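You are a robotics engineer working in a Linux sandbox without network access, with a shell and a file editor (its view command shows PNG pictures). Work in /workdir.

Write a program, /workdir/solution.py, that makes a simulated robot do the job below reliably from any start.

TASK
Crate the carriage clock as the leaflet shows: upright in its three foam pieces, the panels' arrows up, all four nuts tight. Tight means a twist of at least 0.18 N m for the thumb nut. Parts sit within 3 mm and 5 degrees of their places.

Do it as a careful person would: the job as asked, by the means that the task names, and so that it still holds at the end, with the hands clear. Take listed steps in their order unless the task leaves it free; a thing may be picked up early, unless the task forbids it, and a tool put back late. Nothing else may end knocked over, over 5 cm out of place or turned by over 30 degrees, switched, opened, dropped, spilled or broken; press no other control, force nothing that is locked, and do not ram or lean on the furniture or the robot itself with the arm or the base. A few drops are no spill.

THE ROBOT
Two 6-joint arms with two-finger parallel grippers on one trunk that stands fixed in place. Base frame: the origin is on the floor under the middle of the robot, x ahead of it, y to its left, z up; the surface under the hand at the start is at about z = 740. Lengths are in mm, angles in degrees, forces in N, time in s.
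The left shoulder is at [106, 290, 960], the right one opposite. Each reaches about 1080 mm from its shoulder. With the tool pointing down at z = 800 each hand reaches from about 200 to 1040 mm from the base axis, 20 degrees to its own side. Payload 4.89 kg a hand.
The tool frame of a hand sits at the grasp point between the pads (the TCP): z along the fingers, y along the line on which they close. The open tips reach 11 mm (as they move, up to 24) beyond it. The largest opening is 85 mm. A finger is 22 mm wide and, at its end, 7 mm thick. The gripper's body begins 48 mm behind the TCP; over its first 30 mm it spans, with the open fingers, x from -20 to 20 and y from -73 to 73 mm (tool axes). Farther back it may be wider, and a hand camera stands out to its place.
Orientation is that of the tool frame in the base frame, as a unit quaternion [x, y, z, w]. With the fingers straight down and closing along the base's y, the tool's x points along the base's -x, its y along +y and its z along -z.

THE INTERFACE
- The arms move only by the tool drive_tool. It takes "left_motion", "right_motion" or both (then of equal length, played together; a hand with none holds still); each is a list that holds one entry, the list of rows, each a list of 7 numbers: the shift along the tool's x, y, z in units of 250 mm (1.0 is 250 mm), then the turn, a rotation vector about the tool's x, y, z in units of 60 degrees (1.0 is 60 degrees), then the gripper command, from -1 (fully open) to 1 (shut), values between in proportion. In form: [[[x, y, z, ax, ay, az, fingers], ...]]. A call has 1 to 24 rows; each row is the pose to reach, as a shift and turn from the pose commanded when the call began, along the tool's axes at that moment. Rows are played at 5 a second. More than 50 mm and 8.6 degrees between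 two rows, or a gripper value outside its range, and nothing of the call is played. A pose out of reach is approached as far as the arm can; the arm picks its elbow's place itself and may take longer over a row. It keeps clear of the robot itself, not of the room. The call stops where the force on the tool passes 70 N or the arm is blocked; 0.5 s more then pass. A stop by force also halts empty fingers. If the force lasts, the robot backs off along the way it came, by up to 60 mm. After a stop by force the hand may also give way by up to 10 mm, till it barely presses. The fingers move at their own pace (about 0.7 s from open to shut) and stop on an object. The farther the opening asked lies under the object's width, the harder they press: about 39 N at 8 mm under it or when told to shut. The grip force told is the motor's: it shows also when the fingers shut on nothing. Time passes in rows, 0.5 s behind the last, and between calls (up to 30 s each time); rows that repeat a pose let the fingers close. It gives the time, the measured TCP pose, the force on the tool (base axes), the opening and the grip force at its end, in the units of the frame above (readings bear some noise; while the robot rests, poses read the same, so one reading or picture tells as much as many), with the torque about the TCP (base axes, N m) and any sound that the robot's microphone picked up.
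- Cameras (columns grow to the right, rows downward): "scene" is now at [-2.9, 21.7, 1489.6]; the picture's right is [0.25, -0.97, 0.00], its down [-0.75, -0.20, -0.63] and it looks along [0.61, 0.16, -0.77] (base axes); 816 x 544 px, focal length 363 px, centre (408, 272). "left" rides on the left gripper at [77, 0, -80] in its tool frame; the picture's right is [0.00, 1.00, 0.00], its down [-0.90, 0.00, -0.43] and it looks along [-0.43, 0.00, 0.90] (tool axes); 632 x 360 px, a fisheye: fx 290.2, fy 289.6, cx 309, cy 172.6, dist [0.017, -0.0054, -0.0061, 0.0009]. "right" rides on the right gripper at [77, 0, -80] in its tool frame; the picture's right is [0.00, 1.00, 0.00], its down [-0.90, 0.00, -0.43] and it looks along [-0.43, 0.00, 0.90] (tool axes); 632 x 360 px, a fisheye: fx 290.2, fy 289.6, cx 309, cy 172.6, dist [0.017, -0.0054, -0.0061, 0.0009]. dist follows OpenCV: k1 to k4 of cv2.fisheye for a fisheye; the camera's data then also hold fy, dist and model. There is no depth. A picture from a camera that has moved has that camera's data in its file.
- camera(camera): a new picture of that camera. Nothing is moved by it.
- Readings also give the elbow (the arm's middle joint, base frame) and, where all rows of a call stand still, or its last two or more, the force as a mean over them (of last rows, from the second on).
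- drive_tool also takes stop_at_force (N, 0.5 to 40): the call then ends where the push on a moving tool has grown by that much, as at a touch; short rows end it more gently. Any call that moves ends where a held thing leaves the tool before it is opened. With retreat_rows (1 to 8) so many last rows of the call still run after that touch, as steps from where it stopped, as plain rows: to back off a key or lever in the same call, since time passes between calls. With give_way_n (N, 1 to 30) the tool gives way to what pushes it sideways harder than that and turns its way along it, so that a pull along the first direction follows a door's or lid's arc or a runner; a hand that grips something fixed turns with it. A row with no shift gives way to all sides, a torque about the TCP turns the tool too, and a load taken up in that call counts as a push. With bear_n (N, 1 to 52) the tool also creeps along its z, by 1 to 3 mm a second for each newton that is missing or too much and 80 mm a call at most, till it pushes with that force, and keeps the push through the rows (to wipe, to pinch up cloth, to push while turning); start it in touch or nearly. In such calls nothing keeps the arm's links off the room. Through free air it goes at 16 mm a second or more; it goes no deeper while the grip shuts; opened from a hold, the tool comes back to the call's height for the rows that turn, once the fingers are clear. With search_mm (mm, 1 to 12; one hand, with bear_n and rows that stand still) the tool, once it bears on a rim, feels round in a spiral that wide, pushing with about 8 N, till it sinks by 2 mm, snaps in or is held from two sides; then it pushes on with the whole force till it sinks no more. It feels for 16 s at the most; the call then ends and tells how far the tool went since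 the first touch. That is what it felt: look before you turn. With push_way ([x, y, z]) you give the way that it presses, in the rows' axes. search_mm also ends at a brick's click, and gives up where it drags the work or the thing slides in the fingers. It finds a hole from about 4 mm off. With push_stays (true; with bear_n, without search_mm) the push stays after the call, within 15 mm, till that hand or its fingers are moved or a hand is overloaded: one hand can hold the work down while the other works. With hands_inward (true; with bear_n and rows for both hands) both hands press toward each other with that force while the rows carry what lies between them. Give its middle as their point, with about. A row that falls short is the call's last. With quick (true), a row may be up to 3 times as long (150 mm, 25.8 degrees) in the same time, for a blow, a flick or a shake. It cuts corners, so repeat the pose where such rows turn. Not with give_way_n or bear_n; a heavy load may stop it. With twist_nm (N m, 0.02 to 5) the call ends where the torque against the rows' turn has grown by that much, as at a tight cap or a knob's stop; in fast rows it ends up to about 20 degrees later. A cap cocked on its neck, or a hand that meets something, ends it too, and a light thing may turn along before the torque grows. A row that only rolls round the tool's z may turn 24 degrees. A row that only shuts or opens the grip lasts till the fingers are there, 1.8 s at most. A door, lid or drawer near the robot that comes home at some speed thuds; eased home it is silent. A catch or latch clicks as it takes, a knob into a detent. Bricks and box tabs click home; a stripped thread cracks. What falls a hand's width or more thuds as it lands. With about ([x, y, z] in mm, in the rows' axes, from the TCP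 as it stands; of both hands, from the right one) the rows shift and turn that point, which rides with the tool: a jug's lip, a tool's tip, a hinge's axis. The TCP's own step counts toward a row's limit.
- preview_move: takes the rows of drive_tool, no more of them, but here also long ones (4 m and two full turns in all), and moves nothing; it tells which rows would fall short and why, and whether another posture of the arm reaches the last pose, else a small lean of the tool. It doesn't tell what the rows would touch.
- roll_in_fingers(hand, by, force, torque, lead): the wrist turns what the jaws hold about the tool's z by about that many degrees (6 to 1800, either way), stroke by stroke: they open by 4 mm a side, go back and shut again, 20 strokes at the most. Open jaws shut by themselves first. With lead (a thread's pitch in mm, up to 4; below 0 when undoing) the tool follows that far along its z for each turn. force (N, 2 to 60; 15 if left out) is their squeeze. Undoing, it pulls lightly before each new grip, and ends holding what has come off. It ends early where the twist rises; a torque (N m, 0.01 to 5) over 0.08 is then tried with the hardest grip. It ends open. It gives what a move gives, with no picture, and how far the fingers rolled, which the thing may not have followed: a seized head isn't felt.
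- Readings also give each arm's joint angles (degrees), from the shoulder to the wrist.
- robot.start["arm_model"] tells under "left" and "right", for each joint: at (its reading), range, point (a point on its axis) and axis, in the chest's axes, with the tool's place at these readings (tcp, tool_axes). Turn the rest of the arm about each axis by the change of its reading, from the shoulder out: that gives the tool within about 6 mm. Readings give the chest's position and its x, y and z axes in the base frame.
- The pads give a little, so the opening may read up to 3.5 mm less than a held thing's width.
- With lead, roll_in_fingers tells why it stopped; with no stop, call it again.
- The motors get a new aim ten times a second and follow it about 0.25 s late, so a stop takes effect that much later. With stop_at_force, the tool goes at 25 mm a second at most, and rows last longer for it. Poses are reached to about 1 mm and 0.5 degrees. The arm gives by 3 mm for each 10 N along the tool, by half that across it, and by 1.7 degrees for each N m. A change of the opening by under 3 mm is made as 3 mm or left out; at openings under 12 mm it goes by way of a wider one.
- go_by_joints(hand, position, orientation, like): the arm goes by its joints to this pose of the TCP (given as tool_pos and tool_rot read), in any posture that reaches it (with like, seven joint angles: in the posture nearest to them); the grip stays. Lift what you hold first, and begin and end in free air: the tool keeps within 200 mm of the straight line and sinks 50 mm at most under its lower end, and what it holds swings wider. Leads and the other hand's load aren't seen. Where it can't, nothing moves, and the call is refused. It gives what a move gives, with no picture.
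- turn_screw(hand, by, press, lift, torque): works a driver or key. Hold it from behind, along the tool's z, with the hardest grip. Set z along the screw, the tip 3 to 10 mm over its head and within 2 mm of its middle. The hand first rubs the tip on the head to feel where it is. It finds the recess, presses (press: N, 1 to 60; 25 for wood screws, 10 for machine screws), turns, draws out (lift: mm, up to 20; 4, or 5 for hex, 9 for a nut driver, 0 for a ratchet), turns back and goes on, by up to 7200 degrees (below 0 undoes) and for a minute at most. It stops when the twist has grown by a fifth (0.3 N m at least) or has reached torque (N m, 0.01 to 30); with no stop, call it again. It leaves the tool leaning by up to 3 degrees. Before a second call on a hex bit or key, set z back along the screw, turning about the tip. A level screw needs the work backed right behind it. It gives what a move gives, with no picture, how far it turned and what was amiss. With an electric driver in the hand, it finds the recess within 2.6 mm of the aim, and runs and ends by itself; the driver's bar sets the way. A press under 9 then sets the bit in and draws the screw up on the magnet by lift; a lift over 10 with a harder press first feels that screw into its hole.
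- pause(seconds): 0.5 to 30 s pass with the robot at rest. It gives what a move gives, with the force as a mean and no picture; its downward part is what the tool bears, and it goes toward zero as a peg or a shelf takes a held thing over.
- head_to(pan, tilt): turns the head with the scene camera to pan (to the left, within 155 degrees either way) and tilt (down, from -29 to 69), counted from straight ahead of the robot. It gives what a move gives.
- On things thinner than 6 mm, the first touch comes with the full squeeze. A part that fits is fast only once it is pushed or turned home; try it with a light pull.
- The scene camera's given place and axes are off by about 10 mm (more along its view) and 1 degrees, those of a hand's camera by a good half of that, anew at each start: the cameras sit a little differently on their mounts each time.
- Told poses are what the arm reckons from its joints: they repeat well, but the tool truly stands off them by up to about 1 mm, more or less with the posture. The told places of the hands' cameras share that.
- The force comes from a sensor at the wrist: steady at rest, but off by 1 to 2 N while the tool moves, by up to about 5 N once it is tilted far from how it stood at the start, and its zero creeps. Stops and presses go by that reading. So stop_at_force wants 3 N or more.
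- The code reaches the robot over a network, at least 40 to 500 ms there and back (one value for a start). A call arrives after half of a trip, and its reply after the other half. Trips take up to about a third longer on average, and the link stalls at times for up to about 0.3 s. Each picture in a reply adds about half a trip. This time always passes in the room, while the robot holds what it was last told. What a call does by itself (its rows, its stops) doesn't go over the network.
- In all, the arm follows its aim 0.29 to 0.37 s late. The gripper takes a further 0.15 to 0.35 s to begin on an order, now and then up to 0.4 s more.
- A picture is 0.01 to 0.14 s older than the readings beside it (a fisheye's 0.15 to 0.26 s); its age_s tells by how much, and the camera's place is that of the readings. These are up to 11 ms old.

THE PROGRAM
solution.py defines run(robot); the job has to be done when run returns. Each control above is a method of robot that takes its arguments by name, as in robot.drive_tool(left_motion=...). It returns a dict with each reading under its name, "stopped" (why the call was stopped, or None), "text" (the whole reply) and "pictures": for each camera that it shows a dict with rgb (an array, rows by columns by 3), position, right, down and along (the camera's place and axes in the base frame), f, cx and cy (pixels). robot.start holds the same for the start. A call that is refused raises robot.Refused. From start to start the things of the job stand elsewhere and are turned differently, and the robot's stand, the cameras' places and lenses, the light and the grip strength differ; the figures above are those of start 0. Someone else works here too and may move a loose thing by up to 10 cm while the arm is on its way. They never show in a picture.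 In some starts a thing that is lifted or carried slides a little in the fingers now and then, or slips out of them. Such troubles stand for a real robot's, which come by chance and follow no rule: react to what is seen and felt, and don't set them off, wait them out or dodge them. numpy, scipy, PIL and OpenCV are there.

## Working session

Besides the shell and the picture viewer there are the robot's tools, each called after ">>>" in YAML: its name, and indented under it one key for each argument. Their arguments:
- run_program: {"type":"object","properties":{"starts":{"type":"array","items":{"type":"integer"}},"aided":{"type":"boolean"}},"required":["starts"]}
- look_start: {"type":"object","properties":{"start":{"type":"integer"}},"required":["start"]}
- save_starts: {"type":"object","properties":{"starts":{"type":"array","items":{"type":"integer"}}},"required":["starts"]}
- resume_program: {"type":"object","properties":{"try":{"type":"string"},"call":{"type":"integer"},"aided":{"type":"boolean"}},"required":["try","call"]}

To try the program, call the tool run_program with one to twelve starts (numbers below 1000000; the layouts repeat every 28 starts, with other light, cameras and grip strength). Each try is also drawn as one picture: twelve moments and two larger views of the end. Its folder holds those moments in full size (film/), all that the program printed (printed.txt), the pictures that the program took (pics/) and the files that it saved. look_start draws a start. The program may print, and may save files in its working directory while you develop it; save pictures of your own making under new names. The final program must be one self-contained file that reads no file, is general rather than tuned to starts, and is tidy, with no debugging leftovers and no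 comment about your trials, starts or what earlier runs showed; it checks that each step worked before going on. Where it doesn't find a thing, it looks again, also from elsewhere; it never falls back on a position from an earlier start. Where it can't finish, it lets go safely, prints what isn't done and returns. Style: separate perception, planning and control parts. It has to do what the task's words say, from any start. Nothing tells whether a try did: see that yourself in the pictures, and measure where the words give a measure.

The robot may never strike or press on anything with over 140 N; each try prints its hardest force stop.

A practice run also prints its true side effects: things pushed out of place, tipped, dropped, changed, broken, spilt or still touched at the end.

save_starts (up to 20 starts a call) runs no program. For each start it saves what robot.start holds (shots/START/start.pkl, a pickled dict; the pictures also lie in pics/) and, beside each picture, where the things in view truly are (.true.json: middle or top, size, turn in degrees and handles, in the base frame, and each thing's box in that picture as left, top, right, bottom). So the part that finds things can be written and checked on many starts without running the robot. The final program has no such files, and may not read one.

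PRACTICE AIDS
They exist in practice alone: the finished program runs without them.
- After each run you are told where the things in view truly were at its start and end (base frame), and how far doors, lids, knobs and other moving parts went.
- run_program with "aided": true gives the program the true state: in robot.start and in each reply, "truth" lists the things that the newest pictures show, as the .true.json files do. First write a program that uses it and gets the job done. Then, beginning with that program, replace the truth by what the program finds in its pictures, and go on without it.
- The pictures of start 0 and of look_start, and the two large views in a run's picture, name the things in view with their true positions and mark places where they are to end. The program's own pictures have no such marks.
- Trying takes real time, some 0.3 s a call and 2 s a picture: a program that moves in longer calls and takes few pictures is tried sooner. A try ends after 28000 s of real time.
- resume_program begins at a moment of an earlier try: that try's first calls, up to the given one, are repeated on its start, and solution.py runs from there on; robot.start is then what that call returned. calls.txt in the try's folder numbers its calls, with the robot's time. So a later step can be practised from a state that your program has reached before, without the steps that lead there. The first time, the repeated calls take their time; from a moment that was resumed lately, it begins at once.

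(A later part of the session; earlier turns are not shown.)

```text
truly, at the end (base frame, mm): crate base middle [725.0, 95.0, 826.0], turned -90.0 degrees; foam cradle middle [640.0, 300.0, 757.0], turned -90.0 degrees; foam collar middle [792.0, 466.0, 767.0], turned -6.0 degrees; foam pad middle [630.0, 481.0, 750.0], turned -85.0 degrees; carriage clock middle [913.0, 432.0, 778.0], turned -1.0 degrees; corner post middle [555.0, -59.0, 795.0], turned -176.0 degrees; side panel middle [592.0, -311.0, 800.0], turned -98.0 degrees; corner post middle [785.0, -284.0, 795.0], turned -86.0 degrees; side panel middle [628.0, -322.0, 800.0], turned -98.0 degrees; corner post middle [667.0, -226.0, 769.0], turned 82.0 degrees; side panel middle [671.0, -323.0, 800.0], turned -98.0 degrees; corner post middle [610.0, 18.0, 763.0], turned -12.0 degrees; side panel middle [711.0, -327.0, 800.0], turned -98.0 degrees; crate top middle [915.0, -239.0, 750.0], turned -172.0 degrees; clamp bar middle [733.0, -95.0, 746.0], turned -85.0 degrees; clamp bar middle [788.0, -90.0, 746.0], turned -90.0 degrees
Traceback (most recent call last):
  File "solution.py", line 2342, in run
    try: _run(robot)
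         ~~~~^^^^^^^
  File "solution.py", line 2245, in run
    job.run()
    ~~~~~~~^^
  File "solution.py", line 1947, in run
    self.scene.begin(self.survey())
                     ~~~~~~~~~~~^^
  File "solution.py", line 2006, in survey
    self.link.drive(paths)
    ~~~~~~~~~~~~~~~^^^^^^^
  File "solution.py", line 1820, in drive
    stopped = self.call("drive_tool", **motions, **options)["stopped"]
              ~~~~~~~~~^^^^^^^^^^^^^^^^^^^^^^^^^^^^^^^^^^^^
  File "solution.py", line 2287, in call
    note('   #%d'%NC[0],name[:5],h[0],opts,len(kw.get(h+'_motion',[[]])[0]),'t',r['t'],L(r[h+'_tool_pos']),'F'+L(r[h+'_force']),'w',r[h+'_grip_width'],r[h+'_finger_force'],stop[:150],extra or '',err,'M',r[h+'_ft_torque'])
    ~~~~^^^^^^^^^^^^^^^^^^^^^^^^^^^^^^^^^^^^^^^^^^^^^^^^^^^^^^^^^^^^^^^^^^^^^^^^^^^^^^^^^^^^^^^^^^^^^^^^^^^^^^^^^^^^^^^^^^^^^^^^^^^^^^^^^^^^^^^^^^^^^^^^^^^^^^^^^^^^^^^^^^^^^^^^^^^^^^^^^^^^^^^^^^^^^^^^^^^^^^^^^^^^^^^^^^^^^
  File "solution.py", line 2258, in note
    def note(*a): print(*[round(float(x),2) if isinstance(x,(float,np.floating)) else x for x in a],file=LOG,flush=True)
                  ~~~~~^^^^^^^^^^^^^^^^^^^^^^^^^^^^^^^^^^^^^^^^^^^^^^^^^^^^^^^^^^^^^^^^^^^^^^^^^^^^^^^^^^^^^^^^^^^^^^^^^
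TypeError: print() got an unexpected keyword argument 'file'

During handling of the above exception, another exception occurred:

Traceback (most recent call last):
  File "solution.py", line 2344, in run
    note(traceback.format_exc()); print(traceback.format_exc()[-600:])
    ~~~~^^^^^^^^^^^^^^^^^^^^^^^^
  File "solution.py", line 2258, in note
    def note(*a): print(*[round(float(x),2) if isinstance(x,(float,np.floating)) else x for x in a],file=LOG,flush=True)
                  ~~~~~^^^^^^^^^^^^^^^^^^^^^^^^^^^^^^^^^^^^^^^^^^^^^^^^^^^^^^^^^^^^^^^^^^^^^^^^^^^^^^^^^^^^^^^^^^^^^^^^^
TypeError: print() got an unexpected keyword argument 'file'

start 17: the program crashed; ended at 3 s after 1 calls; force stops 0; side effects: none; picture: runs/013_start17/film.png
truly, at the start (base frame, mm): crate base middle [673.0, 65.0, 826.0], turned -95.0 degrees; foam cradle middle [588.0, 260.0, 757.0], turned -101.0 degrees; foam collar middle [798.0, 464.0, 767.0], turned -177.0 degrees; foam pad middle [607.0, 417.0, 750.0], turned -86.0 degrees; carriage clock middle [712.0, 242.0, 778.0], turned 89.0 degrees; corner post middle [613.0, -74.0, 795.0], turned 12.0 degrees; side panel middle [527.0, -345.0, 800.0], turned -96.0 degrees; corner post middle [555.0, -191.0, 803.0], turned 150.0 degrees; side panel middle [567.0, -349.0, 800.0], turned -96.0 degrees; corner post middle [718.0, -301.0, 795.0], turned 3.0 degrees; side panel middle [607.0, -353.0, 800.0], turned -96.0 degrees; corner post middle [626.0, -171.0, 803.0], turned 15.0 degrees; side panel middle [647.0, -357.0, 800.0], turned -96.0 degrees; crate top middle [864.0, -318.0, 750.0], turned 96.0 degrees; clamp bar middle [688.0, -152.0, 746.0], turned -88.0 degrees; clamp bar middle [737.0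, -138.0, 746.0], turned -91.0 degrees
truly, at the end (base frame, mm): crate base middle [673.0, 65.0, 826.0], turned -95.0 degrees; foam cradle middle [588.0, 260.0, 757.0], turned -101.0 degrees; foam collar middle [798.0, 464.0, 767.0], turned -177.0 degrees; foam pad middle [607.0, 417.0, 750.0], turned -86.0 degrees; carriage clock middle [712.0, 242.0, 778.0], turned 89.0 degrees; corner post middle [613.0, -74.0, 795.0], turned 12.0 degrees; side panel middle [527.0, -345.0, 800.0], turned -96.0 degrees; corner post middle [555.0, -191.0, 803.0], turned 150.0 degrees; side panel middle [567.0, -349.0, 800.0], turned -96.0 degrees; corner post middle [718.0, -301.0, 795.0], turned 3.0 degrees; side panel middle [607.0, -353.0, 800.0], turned -96.0 degrees; corner post middle [626.0, -171.0, 803.0], turned 15.0 degrees; side panel middle [647.0, -357.0, 800.0], turned -96.0 degrees; crate top middle [864.0, -318.0, 750.0], turned 96.0 degrees; clamp bar middle [688.0, -152.0, 746.0], turned -88.0 degrees; clamp bar middle [737.0, -138.0, 746.0], turned -91.0 degrees
Traceback (most recent call last):
  File "solution.py", line 2342, in run
    try: _run(robot)
         ~~~~^^^^^^^
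  File "solution.py", line 2245, in run
    job.run()
    ~~~~~~~^^
  File "solution.py", line 1947, in run
    self.scene.begin(self.survey())
                     ~~~~~~~~~~~^^
  File "solution.py", line 2006, in survey
    self.link.drive(paths)
    ~~~~~~~~~~~~~~~^^^^^^^
  File "solution.py", line 1820, in drive
    stopped = self.call("drive_tool", **motions, **options)["stopped"]
              ~~~~~~~~~^^^^^^^^^^^^^^^^^^^^^^^^^^^^^^^^^^^^
  File "solution.py", line 2287, in call
    note('   #%d'%NC[0],name[:5],h[0],opts,len(kw.get(h+'_motion',[[]])[0]),'t',r['t'],L(r[h+'_tool_pos']),'F'+L(r[h+'_force']),'w',r[h+'_grip_width'],r[h+'_finger_force'],stop[:150],extra or '',err,'M',r[h+'_ft_torque'])
    ~~~~^^^^^^^^^^^^^^^^^^^^^^^^^^^^^^^^^^^^^^^^^^^^^^^^^^^^^^^^^^^^^^^^^^^^^^^^^^^^^^^^^^^^^^^^^^^^^^^^^^^^^^^^^^^^^^^^^^^^^^^^^^^^^^^^^^^^^^^^^^^^^^^^^^^^^^^^^^^^^^^^^^^^^^^^^^^^^^^^^^^^^^^^^^^^^^^^^^^^^^^^^^^^^^^^^^^^^
  File "solution.py", line 2258, in note
    def note(*a): print(*[round(float(x),2) if isinstance(x,(float,np.floating)) else x for x in a],file=LOG,flush=True)
                  ~~~~~^^^^^^^^^^^^^^^^^^^^^^^^^^^^^^^^^^^^^^^^^^^^^^^^^^^^^^^^^^^^^^^^^^^^^^^^^^^^^^^^^^^^^^^^^^^^^^^^^
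TypeError: print() got an unexpected keyword argument 'file'

During handling of the above exception, another exception occurred:

Traceback (most recent call last):
  File "solution.py", line 2344, in run
    note(traceback.format_exc()); print(traceback.format_exc()[-600:])
    ~~~~^^^^^^^^^^^^^^^^^^^^^^^^
  File "solution.py", line 2258, in note
    def note(*a): print(*[round(float(x),2) if isinstance(x,(float,np.floating)) else x for x in a],file=LOG,flush=True)
                  ~~~~~^^^^^^^^^^^^^^^^^^^^^^^^^^^^^^^^^^^^^^^^^^^^^^^^^^^^^^^^^^^^^^^^^^^^^^^^^^^^^^^^^^^^^^^^^^^^^^^^^
TypeError: print() got an unexpected keyword argument 'file'

start 22: the program crashed; ended at 4 s after 1 calls; force stops 0; side effects: none; picture: runs/013_start22/film.png
truly, at the start (base frame, mm): crate base middle [529.0, 60.0, 826.0], turned -92.0 degrees; foam cradle middle [445.0, 267.0, 757.0], turned -106.0 degrees; foam collar middle [612.0, 465.0, 767.0], turned 87.0 degrees; foam pad middle [440.0, 458.0, 750.0], turned -37.0 degrees; carriage clock middle [643.0, 309.0, 778.0], turned -134.0 degrees; corner post middle [389.0, -108.0, 803.0], turned -85.0 degrees; side panel middle [364.0, -360.0, 800.0], turned -92.0 degrees; corner post middle [363.0, -41.0, 795.0], turned -175.0 degrees; side panel middle [404.0, -361.0, 800.0], turned -92.0 degrees; corner post middle [451.0, -235.0, 795.0], turned -48.0 degrees; side panel middle [444.0, -362.0, 800.0], turned -92.0 degrees; corner post middle [649.0, -204.0, 795.0], turned 103.0 degrees; side panel middle [484.0, -363.0, 800.0], turned -92.0 degrees; crate top middle [638.0, -335.0, 750.0], turned -86.0 degrees; clamp bar middle [530.0, -140.0, 746.0], turned -90.0 degrees; clamp bar middle [575.0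, -139.0, 746.0], turned -88.0 degrees
truly, at the end (base frame, mm): crate base middle [529.0, 60.0, 826.0], turned -92.0 degrees; foam cradle middle [445.0, 267.0, 757.0], turned -106.0 degrees; foam collar middle [612.0, 465.0, 767.0], turned 87.0 degrees; foam pad middle [440.0, 458.0, 750.0], turned -37.0 degrees; carriage clock middle [643.0, 309.0, 778.0], turned -134.0 degrees; corner post middle [389.0, -108.0, 803.0], turned -85.0 degrees; side panel middle [364.0, -360.0, 800.0], turned -92.0 degrees; corner post middle [363.0, -41.0, 795.0], turned -175.0 degrees; side panel middle [404.0, -361.0, 800.0], turned -92.0 degrees; corner post middle [451.0, -235.0, 795.0], turned -48.0 degrees; side panel middle [444.0, -362.0, 800.0], turned -92.0 degrees; corner post middle [649.0, -204.0, 795.0], turned 103.0 degrees; side panel middle [484.0, -363.0, 800.0], turned -92.0 degrees; crate top middle [638.0, -335.0, 750.0], turned -86.0 degrees; clamp bar middle [530.0, -140.0, 746.0], turned -90.0 degrees; clamp bar middle [575.0, -139.0, 746.0], turned -88.0 degrees
Traceback (most recent call last):
  File "solution.py", line 2342, in run
    try: _run(robot)
         ~~~~^^^^^^^
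  File "solution.py", line 2245, in run
    job.run()
    ~~~~~~~^^
  File "solution.py", line 1947, in run
    self.scene.begin(self.survey())
                     ~~~~~~~~~~~^^
  File "solution.py", line 2006, in survey
    self.link.drive(paths)
    ~~~~~~~~~~~~~~~^^^^^^^
  File "solution.py", line 1820, in drive
    stopped = self.call("drive_tool", **motions, **options)["stopped"]
              ~~~~~~~~~^^^^^^^^^^^^^^^^^^^^^^^^^^^^^^^^^^^^
  File "solution.py", line 2287, in call
    note('   #%d'%NC[0],name[:5],h[0],opts,len(kw.get(h+'_motion',[[]])[0]),'t',r['t'],L(r[h+'_tool_pos']),'F'+L(r[h+'_force']),'w',r[h+'_grip_width'],r[h+'_finger_force'],stop[:150],extra or '',err,'M',r[h+'_ft_torque'])
    ~~~~^^^^^^^^^^^^^^^^^^^^^^^^^^^^^^^^^^^^^^^^^^^^^^^^^^^^^^^^^^^^^^^^^^^^^^^^^^^^^^^^^^^^^^^^^^^^^^^^^^^^^^^^^^^^^^^^^^^^^^^^^^^^^^^^^^^^^^^^^^^^^^^^^^^^^^^^^^^^^^^^^^^^^^^^^^^^^^^^^^^^^^^^^^^^^^^^^^^^^^^^^^^^^^^^^^^^^
  File "solution.py", line 2258, in note
    def note(*a): print(*[round(float(x),2) if isinstance(x,(float,np.floating)) else x for x in a],file=LOG,flush=True)
                  ~~~~~^^^^^^^^^^^^^^^^^^^^^^^^^^^^^^^^^^^^^^^^^^^^^^^^^^^^^^^^^^^^^^^^^^^^^^^^^^^^^^^^^^^^^^^^^^^^^^^^^
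TypeError: print() got an unexpected keyword argument 'file'

During handling of the above exception, another exception occurred:

Traceback (most recent call last):
  File "solution.py", line 2344, in run
    note(traceback.format_exc()); print(traceback.format_exc()[-600:])
    ~~~~^^^^^^^^^^^^^^^^^^^^^^^^
  File "solution.py", line 2258, in note
    def note(*a): print(*[round(float(x),2) if isinstance(x,(float,np.floating)) else x for x in a],file=LOG,flush=True)
                  ~~~~~^^^^^^^^^^^^^^^^^^^^^^^^^^^^^^^^^^^^^^^^^^^^^^^^^^^^^^^^^^^^^^^^^^^^^^^^^^^^^^^^^^^^^^^^^^^^^^^^^
TypeError: print() got an unexpected keyword argument 'file'

start 24: the program crashed; ended at 4 s after 1 calls; force stops 0; side effects: none; picture: runs/013_start24/film.png
truly, at the start (base frame, mm): crate base middle [577.0, 0.0, 826.0], turned -87.0 degrees; foam cradle middle [486.0, 184.0, 757.0], turned -97.0 degrees; foam collar middle [711.0, 341.0, 767.0], turned -143.0 degrees; foam pad middle [532.0, 382.0, 750.0], turned 10.0 degrees; carriage clock middle [635.0, 201.0, 778.0], turned -85.0 degrees; corner post middle [534.0, -269.0, 803.0], turned -56.0 degrees; side panel middle [416.0, -419.0, 800.0], turned -91.0 degrees; corner post middle [476.0, -263.0, 803.0], turned 15.0 degrees; side panel middle [456.0, -419.0, 800.0], turned -91.0 degrees; corner post middle [399.0, -269.0, 795.0], turned 90.0 degrees; side panel middle [496.0, -419.0, 800.0], turned -91.0 degrees; corner post middle [528.0, -185.0, 803.0], turned 176.0 degrees; side panel middle [536.0, -420.0, 800.0], turned -91.0 degrees; crate top middle [739.0, -377.0, 750.0], turned -87.0 degrees; clamp bar middle [585.0, -203.0, 746.0], turned -88.0 degrees; clamp bar middle [638.0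, -190.0, 746.0], turned -90.0 degrees
truly, at the end (base frame, mm): crate base middle [577.0, 0.0, 826.0], turned -87.0 degrees; foam cradle middle [486.0, 184.0, 757.0], turned -97.0 degrees; foam collar middle [711.0, 341.0, 767.0], turned -143.0 degrees; foam pad middle [532.0, 382.0, 750.0], turned 10.0 degrees; carriage clock middle [635.0, 201.0, 778.0], turned -85.0 degrees; corner post middle [534.0, -269.0, 803.0], turned -56.0 degrees; side panel middle [416.0, -419.0, 800.0], turned -91.0 degrees; corner post middle [476.0, -263.0, 803.0], turned 15.0 degrees; side panel middle [456.0, -419.0, 800.0], turned -91.0 degrees; corner post middle [399.0, -269.0, 795.0], turned 90.0 degrees; side panel middle [496.0, -419.0, 800.0], turned -91.0 degrees; corner post middle [528.0, -185.0, 803.0], turned 176.0 degrees; side panel middle [536.0, -420.0, 800.0], turned -91.0 degrees; crate top middle [739.0, -377.0, 750.0], turned -87.0 degrees; clamp bar middle [585.0, -203.0, 746.0], turned -88.0 degrees; clamp bar middle [638.0, -190.0, 746.0], turned -90.0 degrees
Traceback (most recent call last):
  File "solution.py", line 2342, in run
    try: _run(robot)
         ~~~~^^^^^^^
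  File "solution.py", line 2245, in run
    job.run()
    ~~~~~~~^^
  File "solution.py", line 1947, in run
    self.scene.begin(self.survey())
                     ~~~~~~~~~~~^^
  File "solution.py", line 2006, in survey
    self.link.drive(paths)
    ~~~~~~~~~~~~~~~^^^^^^^
  File "solution.py", line 1820, in drive
    stopped = self.call("drive_tool", **motions, **options)["stopped"]
              ~~~~~~~~~^^^^^^^^^^^^^^^^^^^^^^^^^^^^^^^^^^^^
  File "solution.py", line 2287, in call
    note('   #%d'%NC[0],name[:5],h[0],opts,len(kw.get(h+'_motion',[[]])[0]),'t',r['t'],L(r[h+'_tool_pos']),'F'+L(r[h+'_force']),'w',r[h+'_grip_width'],r[h+'_finger_force'],stop[:150],extra or '',err,'M',r[h+'_ft_torque'])
    ~~~~^^^^^^^^^^^^^^^^^^^^^^^^^^^^^^^^^^^^^^^^^^^^^^^^^^^^^^^^^^^^^^^^^^^^^^^^^^^^^^^^^^^^^^^^^^^^^^^^^^^^^^^^^^^^^^^^^^^^^^^^^^^^^^^^^^^^^^^^^^^^^^^^^^^^^^^^^^^^^^^^^^^^^^^^^^^^^^^^^^^^^^^^^^^^^^^^^^^^^^^^^^^^^^^^^^^^^
  File "solution.py", line 2258, in note
    def note(*a): print(*[round(float(x),2) if isinstance(x,(float,np.floating)) else x for x in a],file=LOG,flush=True)
                  ~~~~~^^^^^^^^^^^^^^^^^^^^^^^^^^^^^^^^^^^^^^^^^^^^^^^^^^^^^^^^^^^^^^^^^^^^^^^^^^^^^^^^^^^^^^^^^^^^^^^^^
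TypeError: print() got an unexpected keyword argument 'file'

During handling of the above exception, another exception occurred:

Traceback (most recent call last):
  File "solution.py", line 2344, in run
    note(traceback.format_exc()); print(traceback.format_exc()[-600:])
    ~~~~^^^^^^^^^^^^^^^^^^^^^^^^
  File "solution.py", line 2258, in note
    def note(*a): print(*[round(float(x),2) if isinstance(x,(float,np.floating)) else x for x in a],file=LOG,flush=True)
                  ~~~~~^^^^^^^^^^^^^^^^^^^^^^^^^^^^^^^^^^^^^^^^^^^^^^^^^^^^^^^^^^^^^^^^^^^^^^^^^^^^^^^^^^^^^^^^^^^^^^^^^
TypeError: print() got an unexpected keyword argument 'file'
```

```bash
cd /workdir; cat dev/trace.py; cat dev/mk; wc -l src/*
```

```text
import pickle, time, traceback
np.set_printoptions(suppress=True,precision=2,linewidth=170)
LOG=open('log.txt','w'); T0=time.time(); JOB=[None]; NC=[0]; NV=[0]; PENDING=[]
def note(*a): print(*[round(float(x),2) if isinstance(x,(float,np.floating)) else x for x in a],file=LOG,flush=True)
def snapshot(job):
    s=job.scene
    return dict(bodies=[(b.kind,b.T,bool(b.sits_on)) for b in s.bodies],clutter=s.clutter,bare=s.bare,mounts={h:(a.mount.T,a.mount.tint) for h,a in job.arms.items()},
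        grips={h:a.grip for h,a in job.arms.items()},arm=job.arm and job.arm.side,to_do=len(job.to_do),surveys=job.surveys,call=NC[0],start=job.start0)
def flush_views():
    job=JOB[0]
    for name,pic,v,load in PENDING:
        pickle.dump(dict(pic=pic,tool=v.tool,w=v.opening,mount=(v.mount.T,v.mount.tint),bodies=[(b.kind,b.world,False) for b in job.scene.bodies]+([(load.kind,load.T,True)] if load else [])),open(name,'wb'))
    PENDING.clear()
_call=Link.call; CMD={}; GOAL={}; _print=print; NP=[0]
def print(*a):
    note('PRINT',*a); NP[0]+=1
    if NP[0]<3 or str(a[0]).startswith(('Not done','The clock','Stopped','Trace')): _print(*a)
def L(x): return '['+' '.join('%.1f'%v for v in x)+']'
def call(self,name,**kw):
    flush_views()
    for h,a in JOB[0].arms.items(): CMD.setdefault(h,a.tool)
    r=_call(self,name,**kw); NC[0]+=1
    if name!='camera':
        h='left' if 'left_motion' in kw or kw.get('hand')=='left' else 'right'; err=''
        for g,a in JOB[0].arms.items():
            if g+'_motion' in kw and not r['stopped'] and 'bear_n' not in kw:
                row=np.array(kw[g+'_motion'][0][-1]); CMD[g]=CMD[g]@pose(row[:3]*250,spin(row[3:6]*60))
                if g==h and g in GOAL: err='e%s c%s a%.1f'%(L((a.tool-GOAL[g])[:3,3]),L((a.tool-CMD[g])[:3,3]),gap(a.tool,GOAL[g])[1])
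            elif g==h: CMD[g]=a.tool
        opts=' '.join('%s=%s'%(k.replace('stop_at_force','saf'),v) for k,v in kw.items() if 'motion' not in k and k not in('hand','push_way'))
        extra={k:v for k,v in r.items() if not k.startswith(('left','right','chest','head','stopped','stops so')) and k not in('t','text','pictures','truth')}
        stop=(r['stopped'] or '').replace('the force on the tool changed by as much as was asked','TOUCH').replace('stopped in row ','r').split('; the commanded')[0]
        note('   #%d'%NC[0],name[:5],h[0],opts,len(kw.get(h+'_motion',[[]])[0]),'t',r['t'],L(r[h+'_tool_pos']),'F'+L(r[h+'_force']),'w',r[h+'_grip_width'],r[h+'_finger_force'],stop[:150],extra or '',err,'M',r[h+'_ft_torque'])
    self.last=r
    return r
Link.call=call
_rows=Arm.rows
def rows(self,path): GOAL[self.side]=path[-1]; return _rows(self,path)
Arm.rows=rows
_look=Arm.look
def look(self):
    v=_look(self); NV[0]+=1; note('  view',NV[0],self.side[0])
    PENDING.append(('v%03d.pkl'%NV[0],self.link.last['pictures'][self.side],v,self.load)); return v
Arm.look=look
def wrap_method(cls,name,before=None,after=None):
    f=getattr(cls,name)
    def g(self,*a,**k):
        if before: before(self,*a,**k)
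        try: r=f(self,*a,**k)
        except Setback as e:
            if name in('fetch','insert','check','stand_on_bench'): note('SETBACK',name,e)
            raise
        if after: after(self,r,*a,**k)
        return r
    setattr(cls,name,g)
def on_pack(job,slot):
    n=19-len(job.to_do); note('=====',n,slot.kind,'call',NC[0],'t',job.link.readings['t'],'real %.0f'%(time.time()-T0)); pickle.dump(snapshot(job),open('state_%02d.pkl'%n,'wb'))
def on_fetch(job,p):
    note('== plan',p.part.kind,p.side,'slot' if p.slot else 'bench %s'%p.goal[:3,3],np.int_(p.part.centre),'tilt %.0f'%tilt_of(p.part.world),'lean',p.grasp.lean,'heading %.0f'%heading_of(p.pick),'open',p.opening_in,p.opening_out,'cost',getattr(job.planner,'cost',0))
def on_found(sc,r,*a,**k):
    note('FOUND lacking',{k:sc.lacking(k) for k in LOOKS if sc.lacking(k)},'low',[(b.kind,round(b.worth,2),tuple(np.int_(b.centre).tolist())) for b in sc.bodies if getattr(b,'worth',1)<SURE and not b.sits_on])
wrap_method(Job,'pack',on_pack); wrap_method(Job,'fetch',on_fetch)
for n in ('insert','check','stand_on_bench'): wrap_method(Job,n)
wrap_method(Scene,'begin',None,on_found); wrap_method(Scene,'search',None,on_found)
_init=Job.__init__
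def init(self,robot):
    JOB[0]=self
    if RESUME:
        st=pickle.load(open(RESUME,'rb')); 
        for k in ('arm_model','chest position','chest axes'): robot.start.setdefault(k,st['start'][k])
    _init(self,robot); self.start0={k:v for k,v in robot.start.items() if k in('arm_model','chest position','chest axes')}
    if RESUME:
        s=self.scene; s.bodies=[Body(k,T) for k,T,_ in st['bodies']]; s.clutter,s.bare=st['clutter'],st['bare']
        for b,(_,_,on) in zip(s.bodies,st['bodies']): b.sits_on=s.base if on else None
        for h,a in self.arms.items(): a.mount.T,a.mount.tint=st['mounts'][h]; a.grip=st['grips'][h]
        self.arm=self.arms.get(st['arm']); self.to_do=self.to_do[-st['to_do']:]; self.surveys=st['surveys']; NC[0]=st['call']
        s.begin=lambda views:None; survey=self.survey
        def skip(): self.survey=survey
        self.survey=skip
Job.__init__=init
_pack=Job.pack
def pack(self,slot):
    if 19-len(self.to_do)>=STOP: raise Unfinished('dev stop')
    return _pack(self,slot)
Job.pack=pack
_run=run
def run(robot):
    try: _run(robot)
    except Exception:
        note(traceback.format_exc()); print(traceback.format_exc()[-600:])
    flush_views(); note('END t',JOB[0].link.readings['t'],'real %.0f'%(time.time()-T0)); pickle.dump(snapshot(JOB[0]),open('state_end.pkl','wb'))
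#!/bin/bash
# mk [STOP] [RESUME state file] [extra.py]: traced dev build
cd /workdir; echo "STOP=${1:-99}; RESUME='${2}'" > /tmp/cfg.py; dev/py dev/build.py /tmp/cfg.py dev/trace.py $3
   152 src/a_geometry.py
   231 src/b_shapes.py
   382 src/c_camera.py
   333 src/d_finding.py
   209 src/e_scene.py
    87 src/f_reach.py
   112 src/g_grasps.py
   293 src/h_planner.py
   118 src/i_control.py
   341 src/j_job.py
  2258 total
```

```bash
cd /workdir; cat src/i_control.py src/j_job.py
```

```text
from h_planner import *


# ======================================================================
# Control: the arms
# ======================================================================

ROWS_PER_CALL = 20


class Link:
    """The robot's calls, and its newest readings."""

    def __init__(self, robot):
        self.robot = robot
        self.readings = dict(robot.start)

    def call(self, name, **arguments):
        reply = getattr(self.robot, name)(**arguments)
        self.readings.update(reply)
        return reply

    def drive(self, paths, **options):
        """Play a list of tool poses for one arm or each of both; tells why it stopped early, if it did."""
        count = max(map(len, paths.values()))
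        for part in np.array_split(np.arange(count), -(-count // ROWS_PER_CALL)):
            motions = {f"{arm.side}_motion": [arm.rows([path[min(k, len(path) - 1)] for k in part])]
                       for arm, path in paths.items()}
            stopped = self.call("drive_tool", **motions, **options)["stopped"]
            if stopped:
                return stopped
        return None


class Arm:
    """One arm with its gripper and camera."""

    def __init__(self, link, side):
        self.link, self.side = link, side
        start = link.readings
        self.chain = Chain(start["arm_model"][side], pose(start["chest position"], np.transpose(start["chest axes"])))
        self.mount = Mount()
        self.grip = -1.0
        self.load = None

    def reading(self, name):
        return self.link.readings[f"{self.side}_{name}"]

    @property
    def tool(self):
        return pose(self.reading("tool_pos"), Rotation.from_quat(self.reading("tool_rot")).as_matrix())

    @property
    def opening(self):
        return float(self.reading("grip_width"))

    def rows(self, path):
        """Rows for drive_tool; a step that is too long for one row is cut short, and made up by the next."""
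        rows, last = [], self.tool
        for goal in path:
            distance, angle = gap(last, goal)
            last = blend(last, goal, 1 / max(1.0, distance / 49.5, angle / 8.5))
            step = inv(self.tool) @ last
            rows.append([*map(float, step[:3, 3] / 250), *map(float, rotvec_of(step) / 60), self.grip])
        return rows

    def legs(self, waypoints, step=44.0):
        return [leg(start, goal, self.chain.turn_between(start, goal), step)
                for start, goal in zip([self.tool, *waypoints], waypoints)]

    def move(self, *waypoints, step=44.0, **options):
        """Move along straight legs, as many of them in a call as fit."""
        legs = self.legs(waypoints, step)
        while legs:
            path = legs.pop(0)
            while legs and len(path) + len(legs[0]) <= ROWS_PER_CALL:
                path += legs.pop(0)
            stopped = self.link.drive({self: path}, **options)
            if stopped:
                return stopped
        return None

    def touch(self, *stretches, force=4.0):
        """Move along stretches (goal, mm a row) until the last goal or a touch."""
        path = [self.tool]
        for goal, step in stretches:
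            start, (distance, angle) = path[-1], gap(path[-1], goal)
            count = max(1, math.ceil(distance / step), math.ceil(angle / 6))
            path += [blend(start, goal, k / count) for k in range(1, count + 1)]
        return self.link.drive({self: path[1:]}, stop_at_force=force)

    def rise(self, height, step=20.0):
        return self.move(shifted(self.tool, UP * height), step=step)

    def feel_in(self, width, force=8.0):
        """Bear down on a rim and feel round for the hole; tells how far the tool sank."""
        start = self.tool
        way = [float(value) for value in -start[2, :3]]
        self.link.drive({self: [start] * 2}, bear_n=force, search_mm=width, push_way=way)
        return start[2, 3] - self.tool[2, 3]

    def ask_opening(self, opening):
        """Set the opening that the fingers take with the next move."""
        self.grip = float(np.clip(1 - 2 * opening / 85.0, -1, 1))

    def set_opening(self, opening):
        self.ask_opening(opening)
        if self.link.drive({self: [self.tool] * 2}):
            self.link.drive({self: [self.tool] * 2})

    def roll(self, angle, pitch, torque):
        reply = self.link.call("roll_in_fingers", hand=self.side, by=angle, lead=pitch, torque=torque)
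        self.ask_opening(self.opening)
        return reply

    def look(self):
        picture = self.link.call("camera", camera=self.side)["pictures"][self.side]
        return View(picture, self.mount, self.tool, self.opening)
from i_control import *


# ======================================================================
# Control: the job
# ======================================================================

PARKED = {"left": tool_pose((400, 700, 1080)), "right": tool_pose((400, -700, 1080))}
SURVEY_ROWS = ((400, 5), (510, 20), (640, 15), (780, 0))     # x and lean of the tool
SURVEY_Z, SURVEY_APART = 1060.0, 560.0
THREAD_PITCH, NUT_TORQUE = 1.0, 0.3


class Setback(Exception):
    """A step that did not work; with a place, things there have to be looked for anew."""

    def __init__(self, reason, place=None):
        super().__init__(reason)
        self.place = place


class Unfinished(Exception):
    """A step that did not work in several attempts."""


class Job:
    """Packs the crate, one hand at a time."""

    def __init__(self, robot):
        self.link = Link(robot)
        self.arms = {side: Arm(self.link, side) for side in PARKED}
        self.scene = Scene()
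        self.planner = Planner(self.scene, {side: arm.chain for side, arm in self.arms.items()})
        self.to_do = leaflet()
        self.arm = None         # the one at work
        self.surveys = 0

    def run(self):
        self.scene.begin(self.survey())
        self.search_bench("base")
        self.search_bench("post", rounds=1)
        while self.to_do:
            self.pack(self.to_do[0])
            self.to_do.pop(0)

    def finish(self):
        """Let go of what is held, and take the hands clear."""
        if self.arm and self.arm.load:
            self.put_back()
        self.park()

    # ---------------------------------------------------------------- moving about

    def park(self):
        if self.arm:
            arm, self.arm = self.arm, None
            arm.move(*self.planner.route(arm.side, arm.tool, PARKED[arm.side], None))

    def work_with(self, side):
        """Bring one arm to work with the other out of its way, and let it see for itself where the crate is."""
        if self.arm is not self.arms[side]:
            self.park()
            self.arm = self.arms[side]
            self.travel(self.planner.within_reach(side, tool_pose(self.scene.base.T[:3, 3] + (-40, 0, 230))))
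            self.see_crate()

    def travel(self, goal):
        """Go over everything to a tool pose; the way down to it stops at a touch."""
        arm = self.arm
        for _ in range(3):
            points = [arm.tool] + self.planner.route(arm.side, arm.tool, goal, arm.load)
            down = points[-2][2, 3] > goal[2, 3] + 1 and np.linalg.norm((goal - points[-2])[:2, 3]) < 3
            stopped = arm.move(*points[1:len(points) - down]) or down and arm.touch((goal, 40), force=5)
            if not stopped:
                return
            if "held thing" not in stopped:
                arm.rise(30)
            if arm.load:
                self.see_load()
            if "held thing" not in stopped:
                break
        raise Setback("the way was blocked", arm.tool[:3, 3])

    # ---------------------------------------------------------------- looking

    def survey(self):
        """Both hands take pictures all over the bench, each time from other places."""
        self.park()
        shift, heading = ((0, 0), (-100, 50), (50, -50))[self.surveys % 3]
        self.surveys += 1
        views = {arm: [] for arm in self.arms.values()}
        for column, y in enumerate((600, 390, 180)):
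            for x, lean in SURVEY_ROWS[::-1 if column % 2 else 1]:
                paths = {}
                for arm, offset, sign in zip(views, (0, -SURVEY_APART), (1, -1)):
                    tool = tool_pose((x, y + offset + shift, SURVEY_Z), sign * heading, (0, lean, 0))
                    paths[arm] = arm.legs([self.planner.within_reach(arm.side, tool)])[0]
                self.link.drive(paths)
                for arm in views:
                    views[arm].append(arm.look())
        self.link.drive({arm: arm.legs([PARKED[arm.side]])[0] for arm in views})
        return list(views.values())

    def search_bench(self, kind, rounds=3):
        """Survey the bench anew while things of a kind are missing."""
        for _ in range(rounds):
            if self.scene.lacking(kind):
                self.scene.search(sum(self.survey(), []), kind if kind != "base" else None)
        if not self.scene.base:
            raise Unfinished("the crate's base was not found")

    def look_around(self, place):
        """Pictures of a place from several sides."""
        views = []
        for heading, back, z in ((0, -50, 1010), (-80, 50, 1000), (-40, 90, 1020), (0, 40, 970), (40, 90, 1020), (80, 50, 1000)):
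            tool = at_height(tool_pose(place, heading) @ pose((back, 0, 0)), z + 70 * bool(self.arm.load))
            self.travel(self.planner.within_reach(self.arm.side, at_most(tool, self.planner.front)))
            views.append(self.arm.look())
        return views

    def see_crate(self, view=None):
        """Find out where the crate stands; tells whether one view was enough."""
        if self.scene.track_crate([view or self.arm.look()], self.arm.load):
            return True
        views = self.look_around(self.scene.base.T[:3, 3])
        if not self.scene.track_crate(views, self.arm.load) and not self.scene.find_crate(views):
            raise Setback("the crate is not where it was")
        return False

    def see_load(self):
        """Find out how the held part lies in the fingers."""
        arm, hold = self.arm, HOLDS[self.arm.load.kind]
        view = arm.look()
        worth = self.scene.track_load(arm.load, view, hold.inside)
        if not (worth > GONE if hold.inside else abs(arm.opening - hold.width) < 4):
            kind, arm.load = arm.load.kind, None
            arm.set_opening(hold.openings[0])
            raise Setback(f"the {kind} left the fingers", arm.tool[:3, 3])
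        return view

    # ---------------------------------------------------------------- handling

    def fetch(self, plan):
        """Go to a part, look at it closely, take it and lift it."""
        self.work_with(plan.side)
        self.approach(plan)
        self.take(plan)
        self.lift(plan)

    def approach(self, plan):
        arm, part, views = self.arm, plan.part, []
        arm.ask_opening(plan.opening_in)
        self.travel(backed(plan.pick, HOVERS[0]))
        for hover in HOVERS:
            planned = plan.pick
            if views and arm.touch((backed(planned, hover), 40)):
                self.draw_back(plan, f"something lies over the {part.kind}")
            views.append(arm.look())
            if self.scene.track(part, views) < SEEN:
                self.draw_back(plan, f"the {part.kind} is not where it was")
            if max(gap(planned, plan.pick)) > 6:
                arm.move(backed(arm.tool, HOVERS[0] + 5 - hover), step=15)
                raise Setback(f"the {part.kind} lies otherwise than planned")

    def take(self, plan):
        arm, part, hold = self.arm, plan.part, HOLDS[plan.part.kind]
        arm.touch((backed(plan.pick, 30), 6), (backed(plan.pick, 12), 20), (plan.pick, 3))
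        short = (inv(plan.pick) @ arm.tool)[:3, 3]
        note("  short", short)  # dev
        if np.linalg.norm(short) > 4:
            self.draw_back(plan, f"the fingers did not get to the {part.kind}")
        arm.set_opening(hold.width if hold.inside else 0)
        if abs(arm.opening - hold.width) > 4:
            arm.set_opening(plan.opening_in)
            self.draw_back(plan, f"the fingers did not close on the {part.kind}")
        self.taken_from = arm.tool
        arm.load = Body(part.kind, inv(plan.grasp.T @ pose(short * (1, 0, 1))), True)

    def lift(self, plan):
        """Lift what was taken over everything, unless something else hangs on it."""
        arm, part = self.arm, plan.part
        over = self.planner.lifted(arm.side, arm.tool, arm.load, Skyline(self.scene.without(part)))
        stopped = arm.touch((shifted(arm.tool, UP * 40) if over is None else over, 30), force=3.2 + HOLDS[part.kind].weight)
        if stopped and "held thing" not in stopped:
            arm.touch((self.taken_from, 4), force=8)
            arm.set_opening(plan.opening_in)
            arm.load = None
            self.draw_back(plan, f"the {part.kind} is caught")
        self.scene.bodies.remove(part)
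        self.see_load()

    def draw_back(self, plan, reason):
        """Take the open hand away from a part, which is then looked for anew and taken otherwise."""
        self.planner.failed_picks.append(plan.pick)
        behind = -(inv(plan.pick) @ self.arm.tool)[2, 3]
        self.arm.move(backed(self.arm.tool, np.clip(HOVERS[0] - behind, 5, 70)), step=15)
        raise Setback(reason, plan.part.centre)

    def let_go(self, opening):
        """Open the hand and lift it off; gives the part as a body of the scene."""
        arm = self.arm
        part = Body(arm.load.kind, arm.tool @ arm.load.T)
        arm.set_opening(opening)
        arm.load = None
        self.scene.bodies.append(part)
        arm.move(shifted(arm.tool, UP * 25), shifted(arm.tool, UP * 60), step=15)
        return part

    def stand_on_bench(self, plan):
        arm = self.arm
        self.travel(shifted(plan.goal @ inv(arm.load.T), UP * 25))
        self.see_load()
        goal = plan.goal @ inv(arm.load.T)
        arm.touch((shifted(goal, UP * 10), 5), (shifted(goal, -UP * 6), 1.5), force=3)
        note("  stands", (arm.tool - goal)[:3, 3])  # dev
        part = self.let_go(plan.opening_out)
        part.T = set_down(part.kind, plan.goal[None])[0][0]

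    def put_back(self):
        """Return the held part to where it was taken."""
        arm = self.arm
        arm.move(*self.planner.route(arm.side, arm.tool, shifted(self.taken_from, UP * 35), arm.load))
        arm.touch((self.taken_from, 3))
        return self.let_go(HOLDS[arm.load.kind].openings[-1])

    def aim(self, plan):
        """The tool's pose when the held part is in its slot."""
        slot = plan.slot
        return self.scene.base.T @ shifted(slot.T, (*slot.bias, 0)) @ self.scene.room_for(slot) @ plan.goal @ inv(self.arm.load.T)

    def line_up(self, plan):
        """Bring the held part from over the rods to just over its slot, by pictures that show both."""
        arm, slot = self.arm, plan.slot
        self.travel(shifted(self.aim(plan), UP * (slot.over_rods + 22)))
        for look in range(4):
            view = self.see_load()
            if slot.kind != "top" and not self.see_crate(view):
                self.travel(shifted(self.aim(plan), UP * (slot.over_rods + 22)))
                continue
            goal = shifted(self.aim(plan), UP * (slot.entry + 11))
            off = np.linalg.norm((goal - arm.tool)[:2, 3]) + gap(goal, arm.tool)[1]
            note("  off", off, (goal - arm.tool)[:3, 3])  # dev
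            if abs(arm.tool[2, 3] - goal[2, 3]) < 5 and (off < 1.2 or look == 3):
                return
            if arm.touch((at_height(goal, max(arm.tool[2, 3] - 3, goal[2, 3] + 6)), 4), (goal, 40), force=5):
                arm.rise(20)
                self.see_load()
                raise Setback(f"something is in the {slot.kind}'s way", goal[:3, 3])

    def slide_in(self, plan, aside):
        """Lower the held part into its slot, feeling for the way where it sticks; tells whether it got in."""
        arm, slot, goal = self.arm, plan.slot, self.aim(plan) @ pose((aside, 0, 0))
        foam = HOLDS[slot.kind].inside
        enough = 10.0 if slot.kind == "nut" else 3.5
        for attempt in range(4):
            height = arm.tool[2, 3] - goal[2, 3]
            levels = [(slot.entry + 6, 3), (slot.entry - 6, 2), (11, 40), (-1 if foam else -2.5, 2)]
            arm.touch(*[(shifted(goal, UP * z), step) for z, step in levels if z < min(height, slot.entry + 7)],
                      force=4 + 2 * min(attempt, 1))
            height = arm.tool[2, 3] - goal[2, 3]
            note("  height", height)  # dev
            if height < enough or foam or slot.kind == "clock":
                return height < enough
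            if arm.feel_in(2 + attempt) < 2 and attempt:
                return False
            goal = at_height(arm.tool, goal[2, 3])
            if arm.tool[2, 3] - goal[2, 3] < enough:
                return True
        return False

    def insert(self, plan):
        arm, slot = self.arm, plan.slot
        for aside in (0, 0, 1.5, -1.5):
            self.line_up(plan)
            if self.slide_in(plan, aside):
                return
            arm.touch((at_height(arm.tool, self.aim(plan)[2, 3] + slot.over_rods + 22), 40), force=12)
        raise Setback(f"the {slot.kind} did not go in")

    def run_down(self, slot):
        """Turn a nut that sits on its rod until it is tight."""
        arm = self.arm
        for _ in range(5):
            reply = arm.roll(1080, THREAD_PITCH, NUT_TORQUE)
            note(reply["text"][-700:])  # dev
            if reply["stopped"]:
                return

    def check(self, part, slot):
        """Look whether a part that was let go sits in its slot; in doubt, from several sides."""
        if self.scene.seat(part, slot, [self.arm.look()]):
            return
        views = self.look_around(self.scene.base.T[:3, 3])
        if not self.scene.seat(part, slot, views):
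            self.scene.search(views, slot.kind)
            raise Setback(f"the {slot.kind} does not sit right")

    def pack(self, slot):
        """Fill one slot, with as many attempts as are sensible."""
        scene = self.scene
        for _ in range(10):
            try:
                if not scene.loose(slot.kind):
                    self.search_bench(slot.kind, rounds=1)
                side = self.arm and self.arm.side
                intruders = [part for part in self.planner.in_the_way() if part.kind != slot.kind]
                plan = intruders and self.planner.by_way_of_bench(intruders, side)[1]
                plan = plan or self.planner.next_move(scene.loose(slot.kind), slot, side)
                if not plan:
                    raise Setback(f"no way was found to take the {slot.kind}")
                self.fetch(plan)
                if not plan.slot:
                    self.stand_on_bench(plan)
                    continue
                self.insert(plan)
                if slot.kind == "nut":
                    self.run_down(slot)
                return self.check(self.let_go(plan.opening_out), slot)
            except Setback as setback:
                print(f"{slot.kind}: {setback}")
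                self.recover(setback, slot.kind)
        raise Unfinished(f"the {slot.kind} could not be put in")

    def recover(self, setback, kind):
        if self.arm and self.arm.load:
            self.put_back()
        if self.arm and setback.place is not None:
            try:
                self.scene.search(self.look_around(setback.place), kind)
            except Setback as another:
                print(another)


def run(robot):
    job = Job(robot)
    try:
        job.run()
    except (Unfinished, robot.Refused) as trouble:
        print(f"Stopped: {trouble}.")
    job.finish()
    print("Not done: " + ", ".join(slot.kind for slot in job.to_do) if job.to_do else "The clock is crated.")
```

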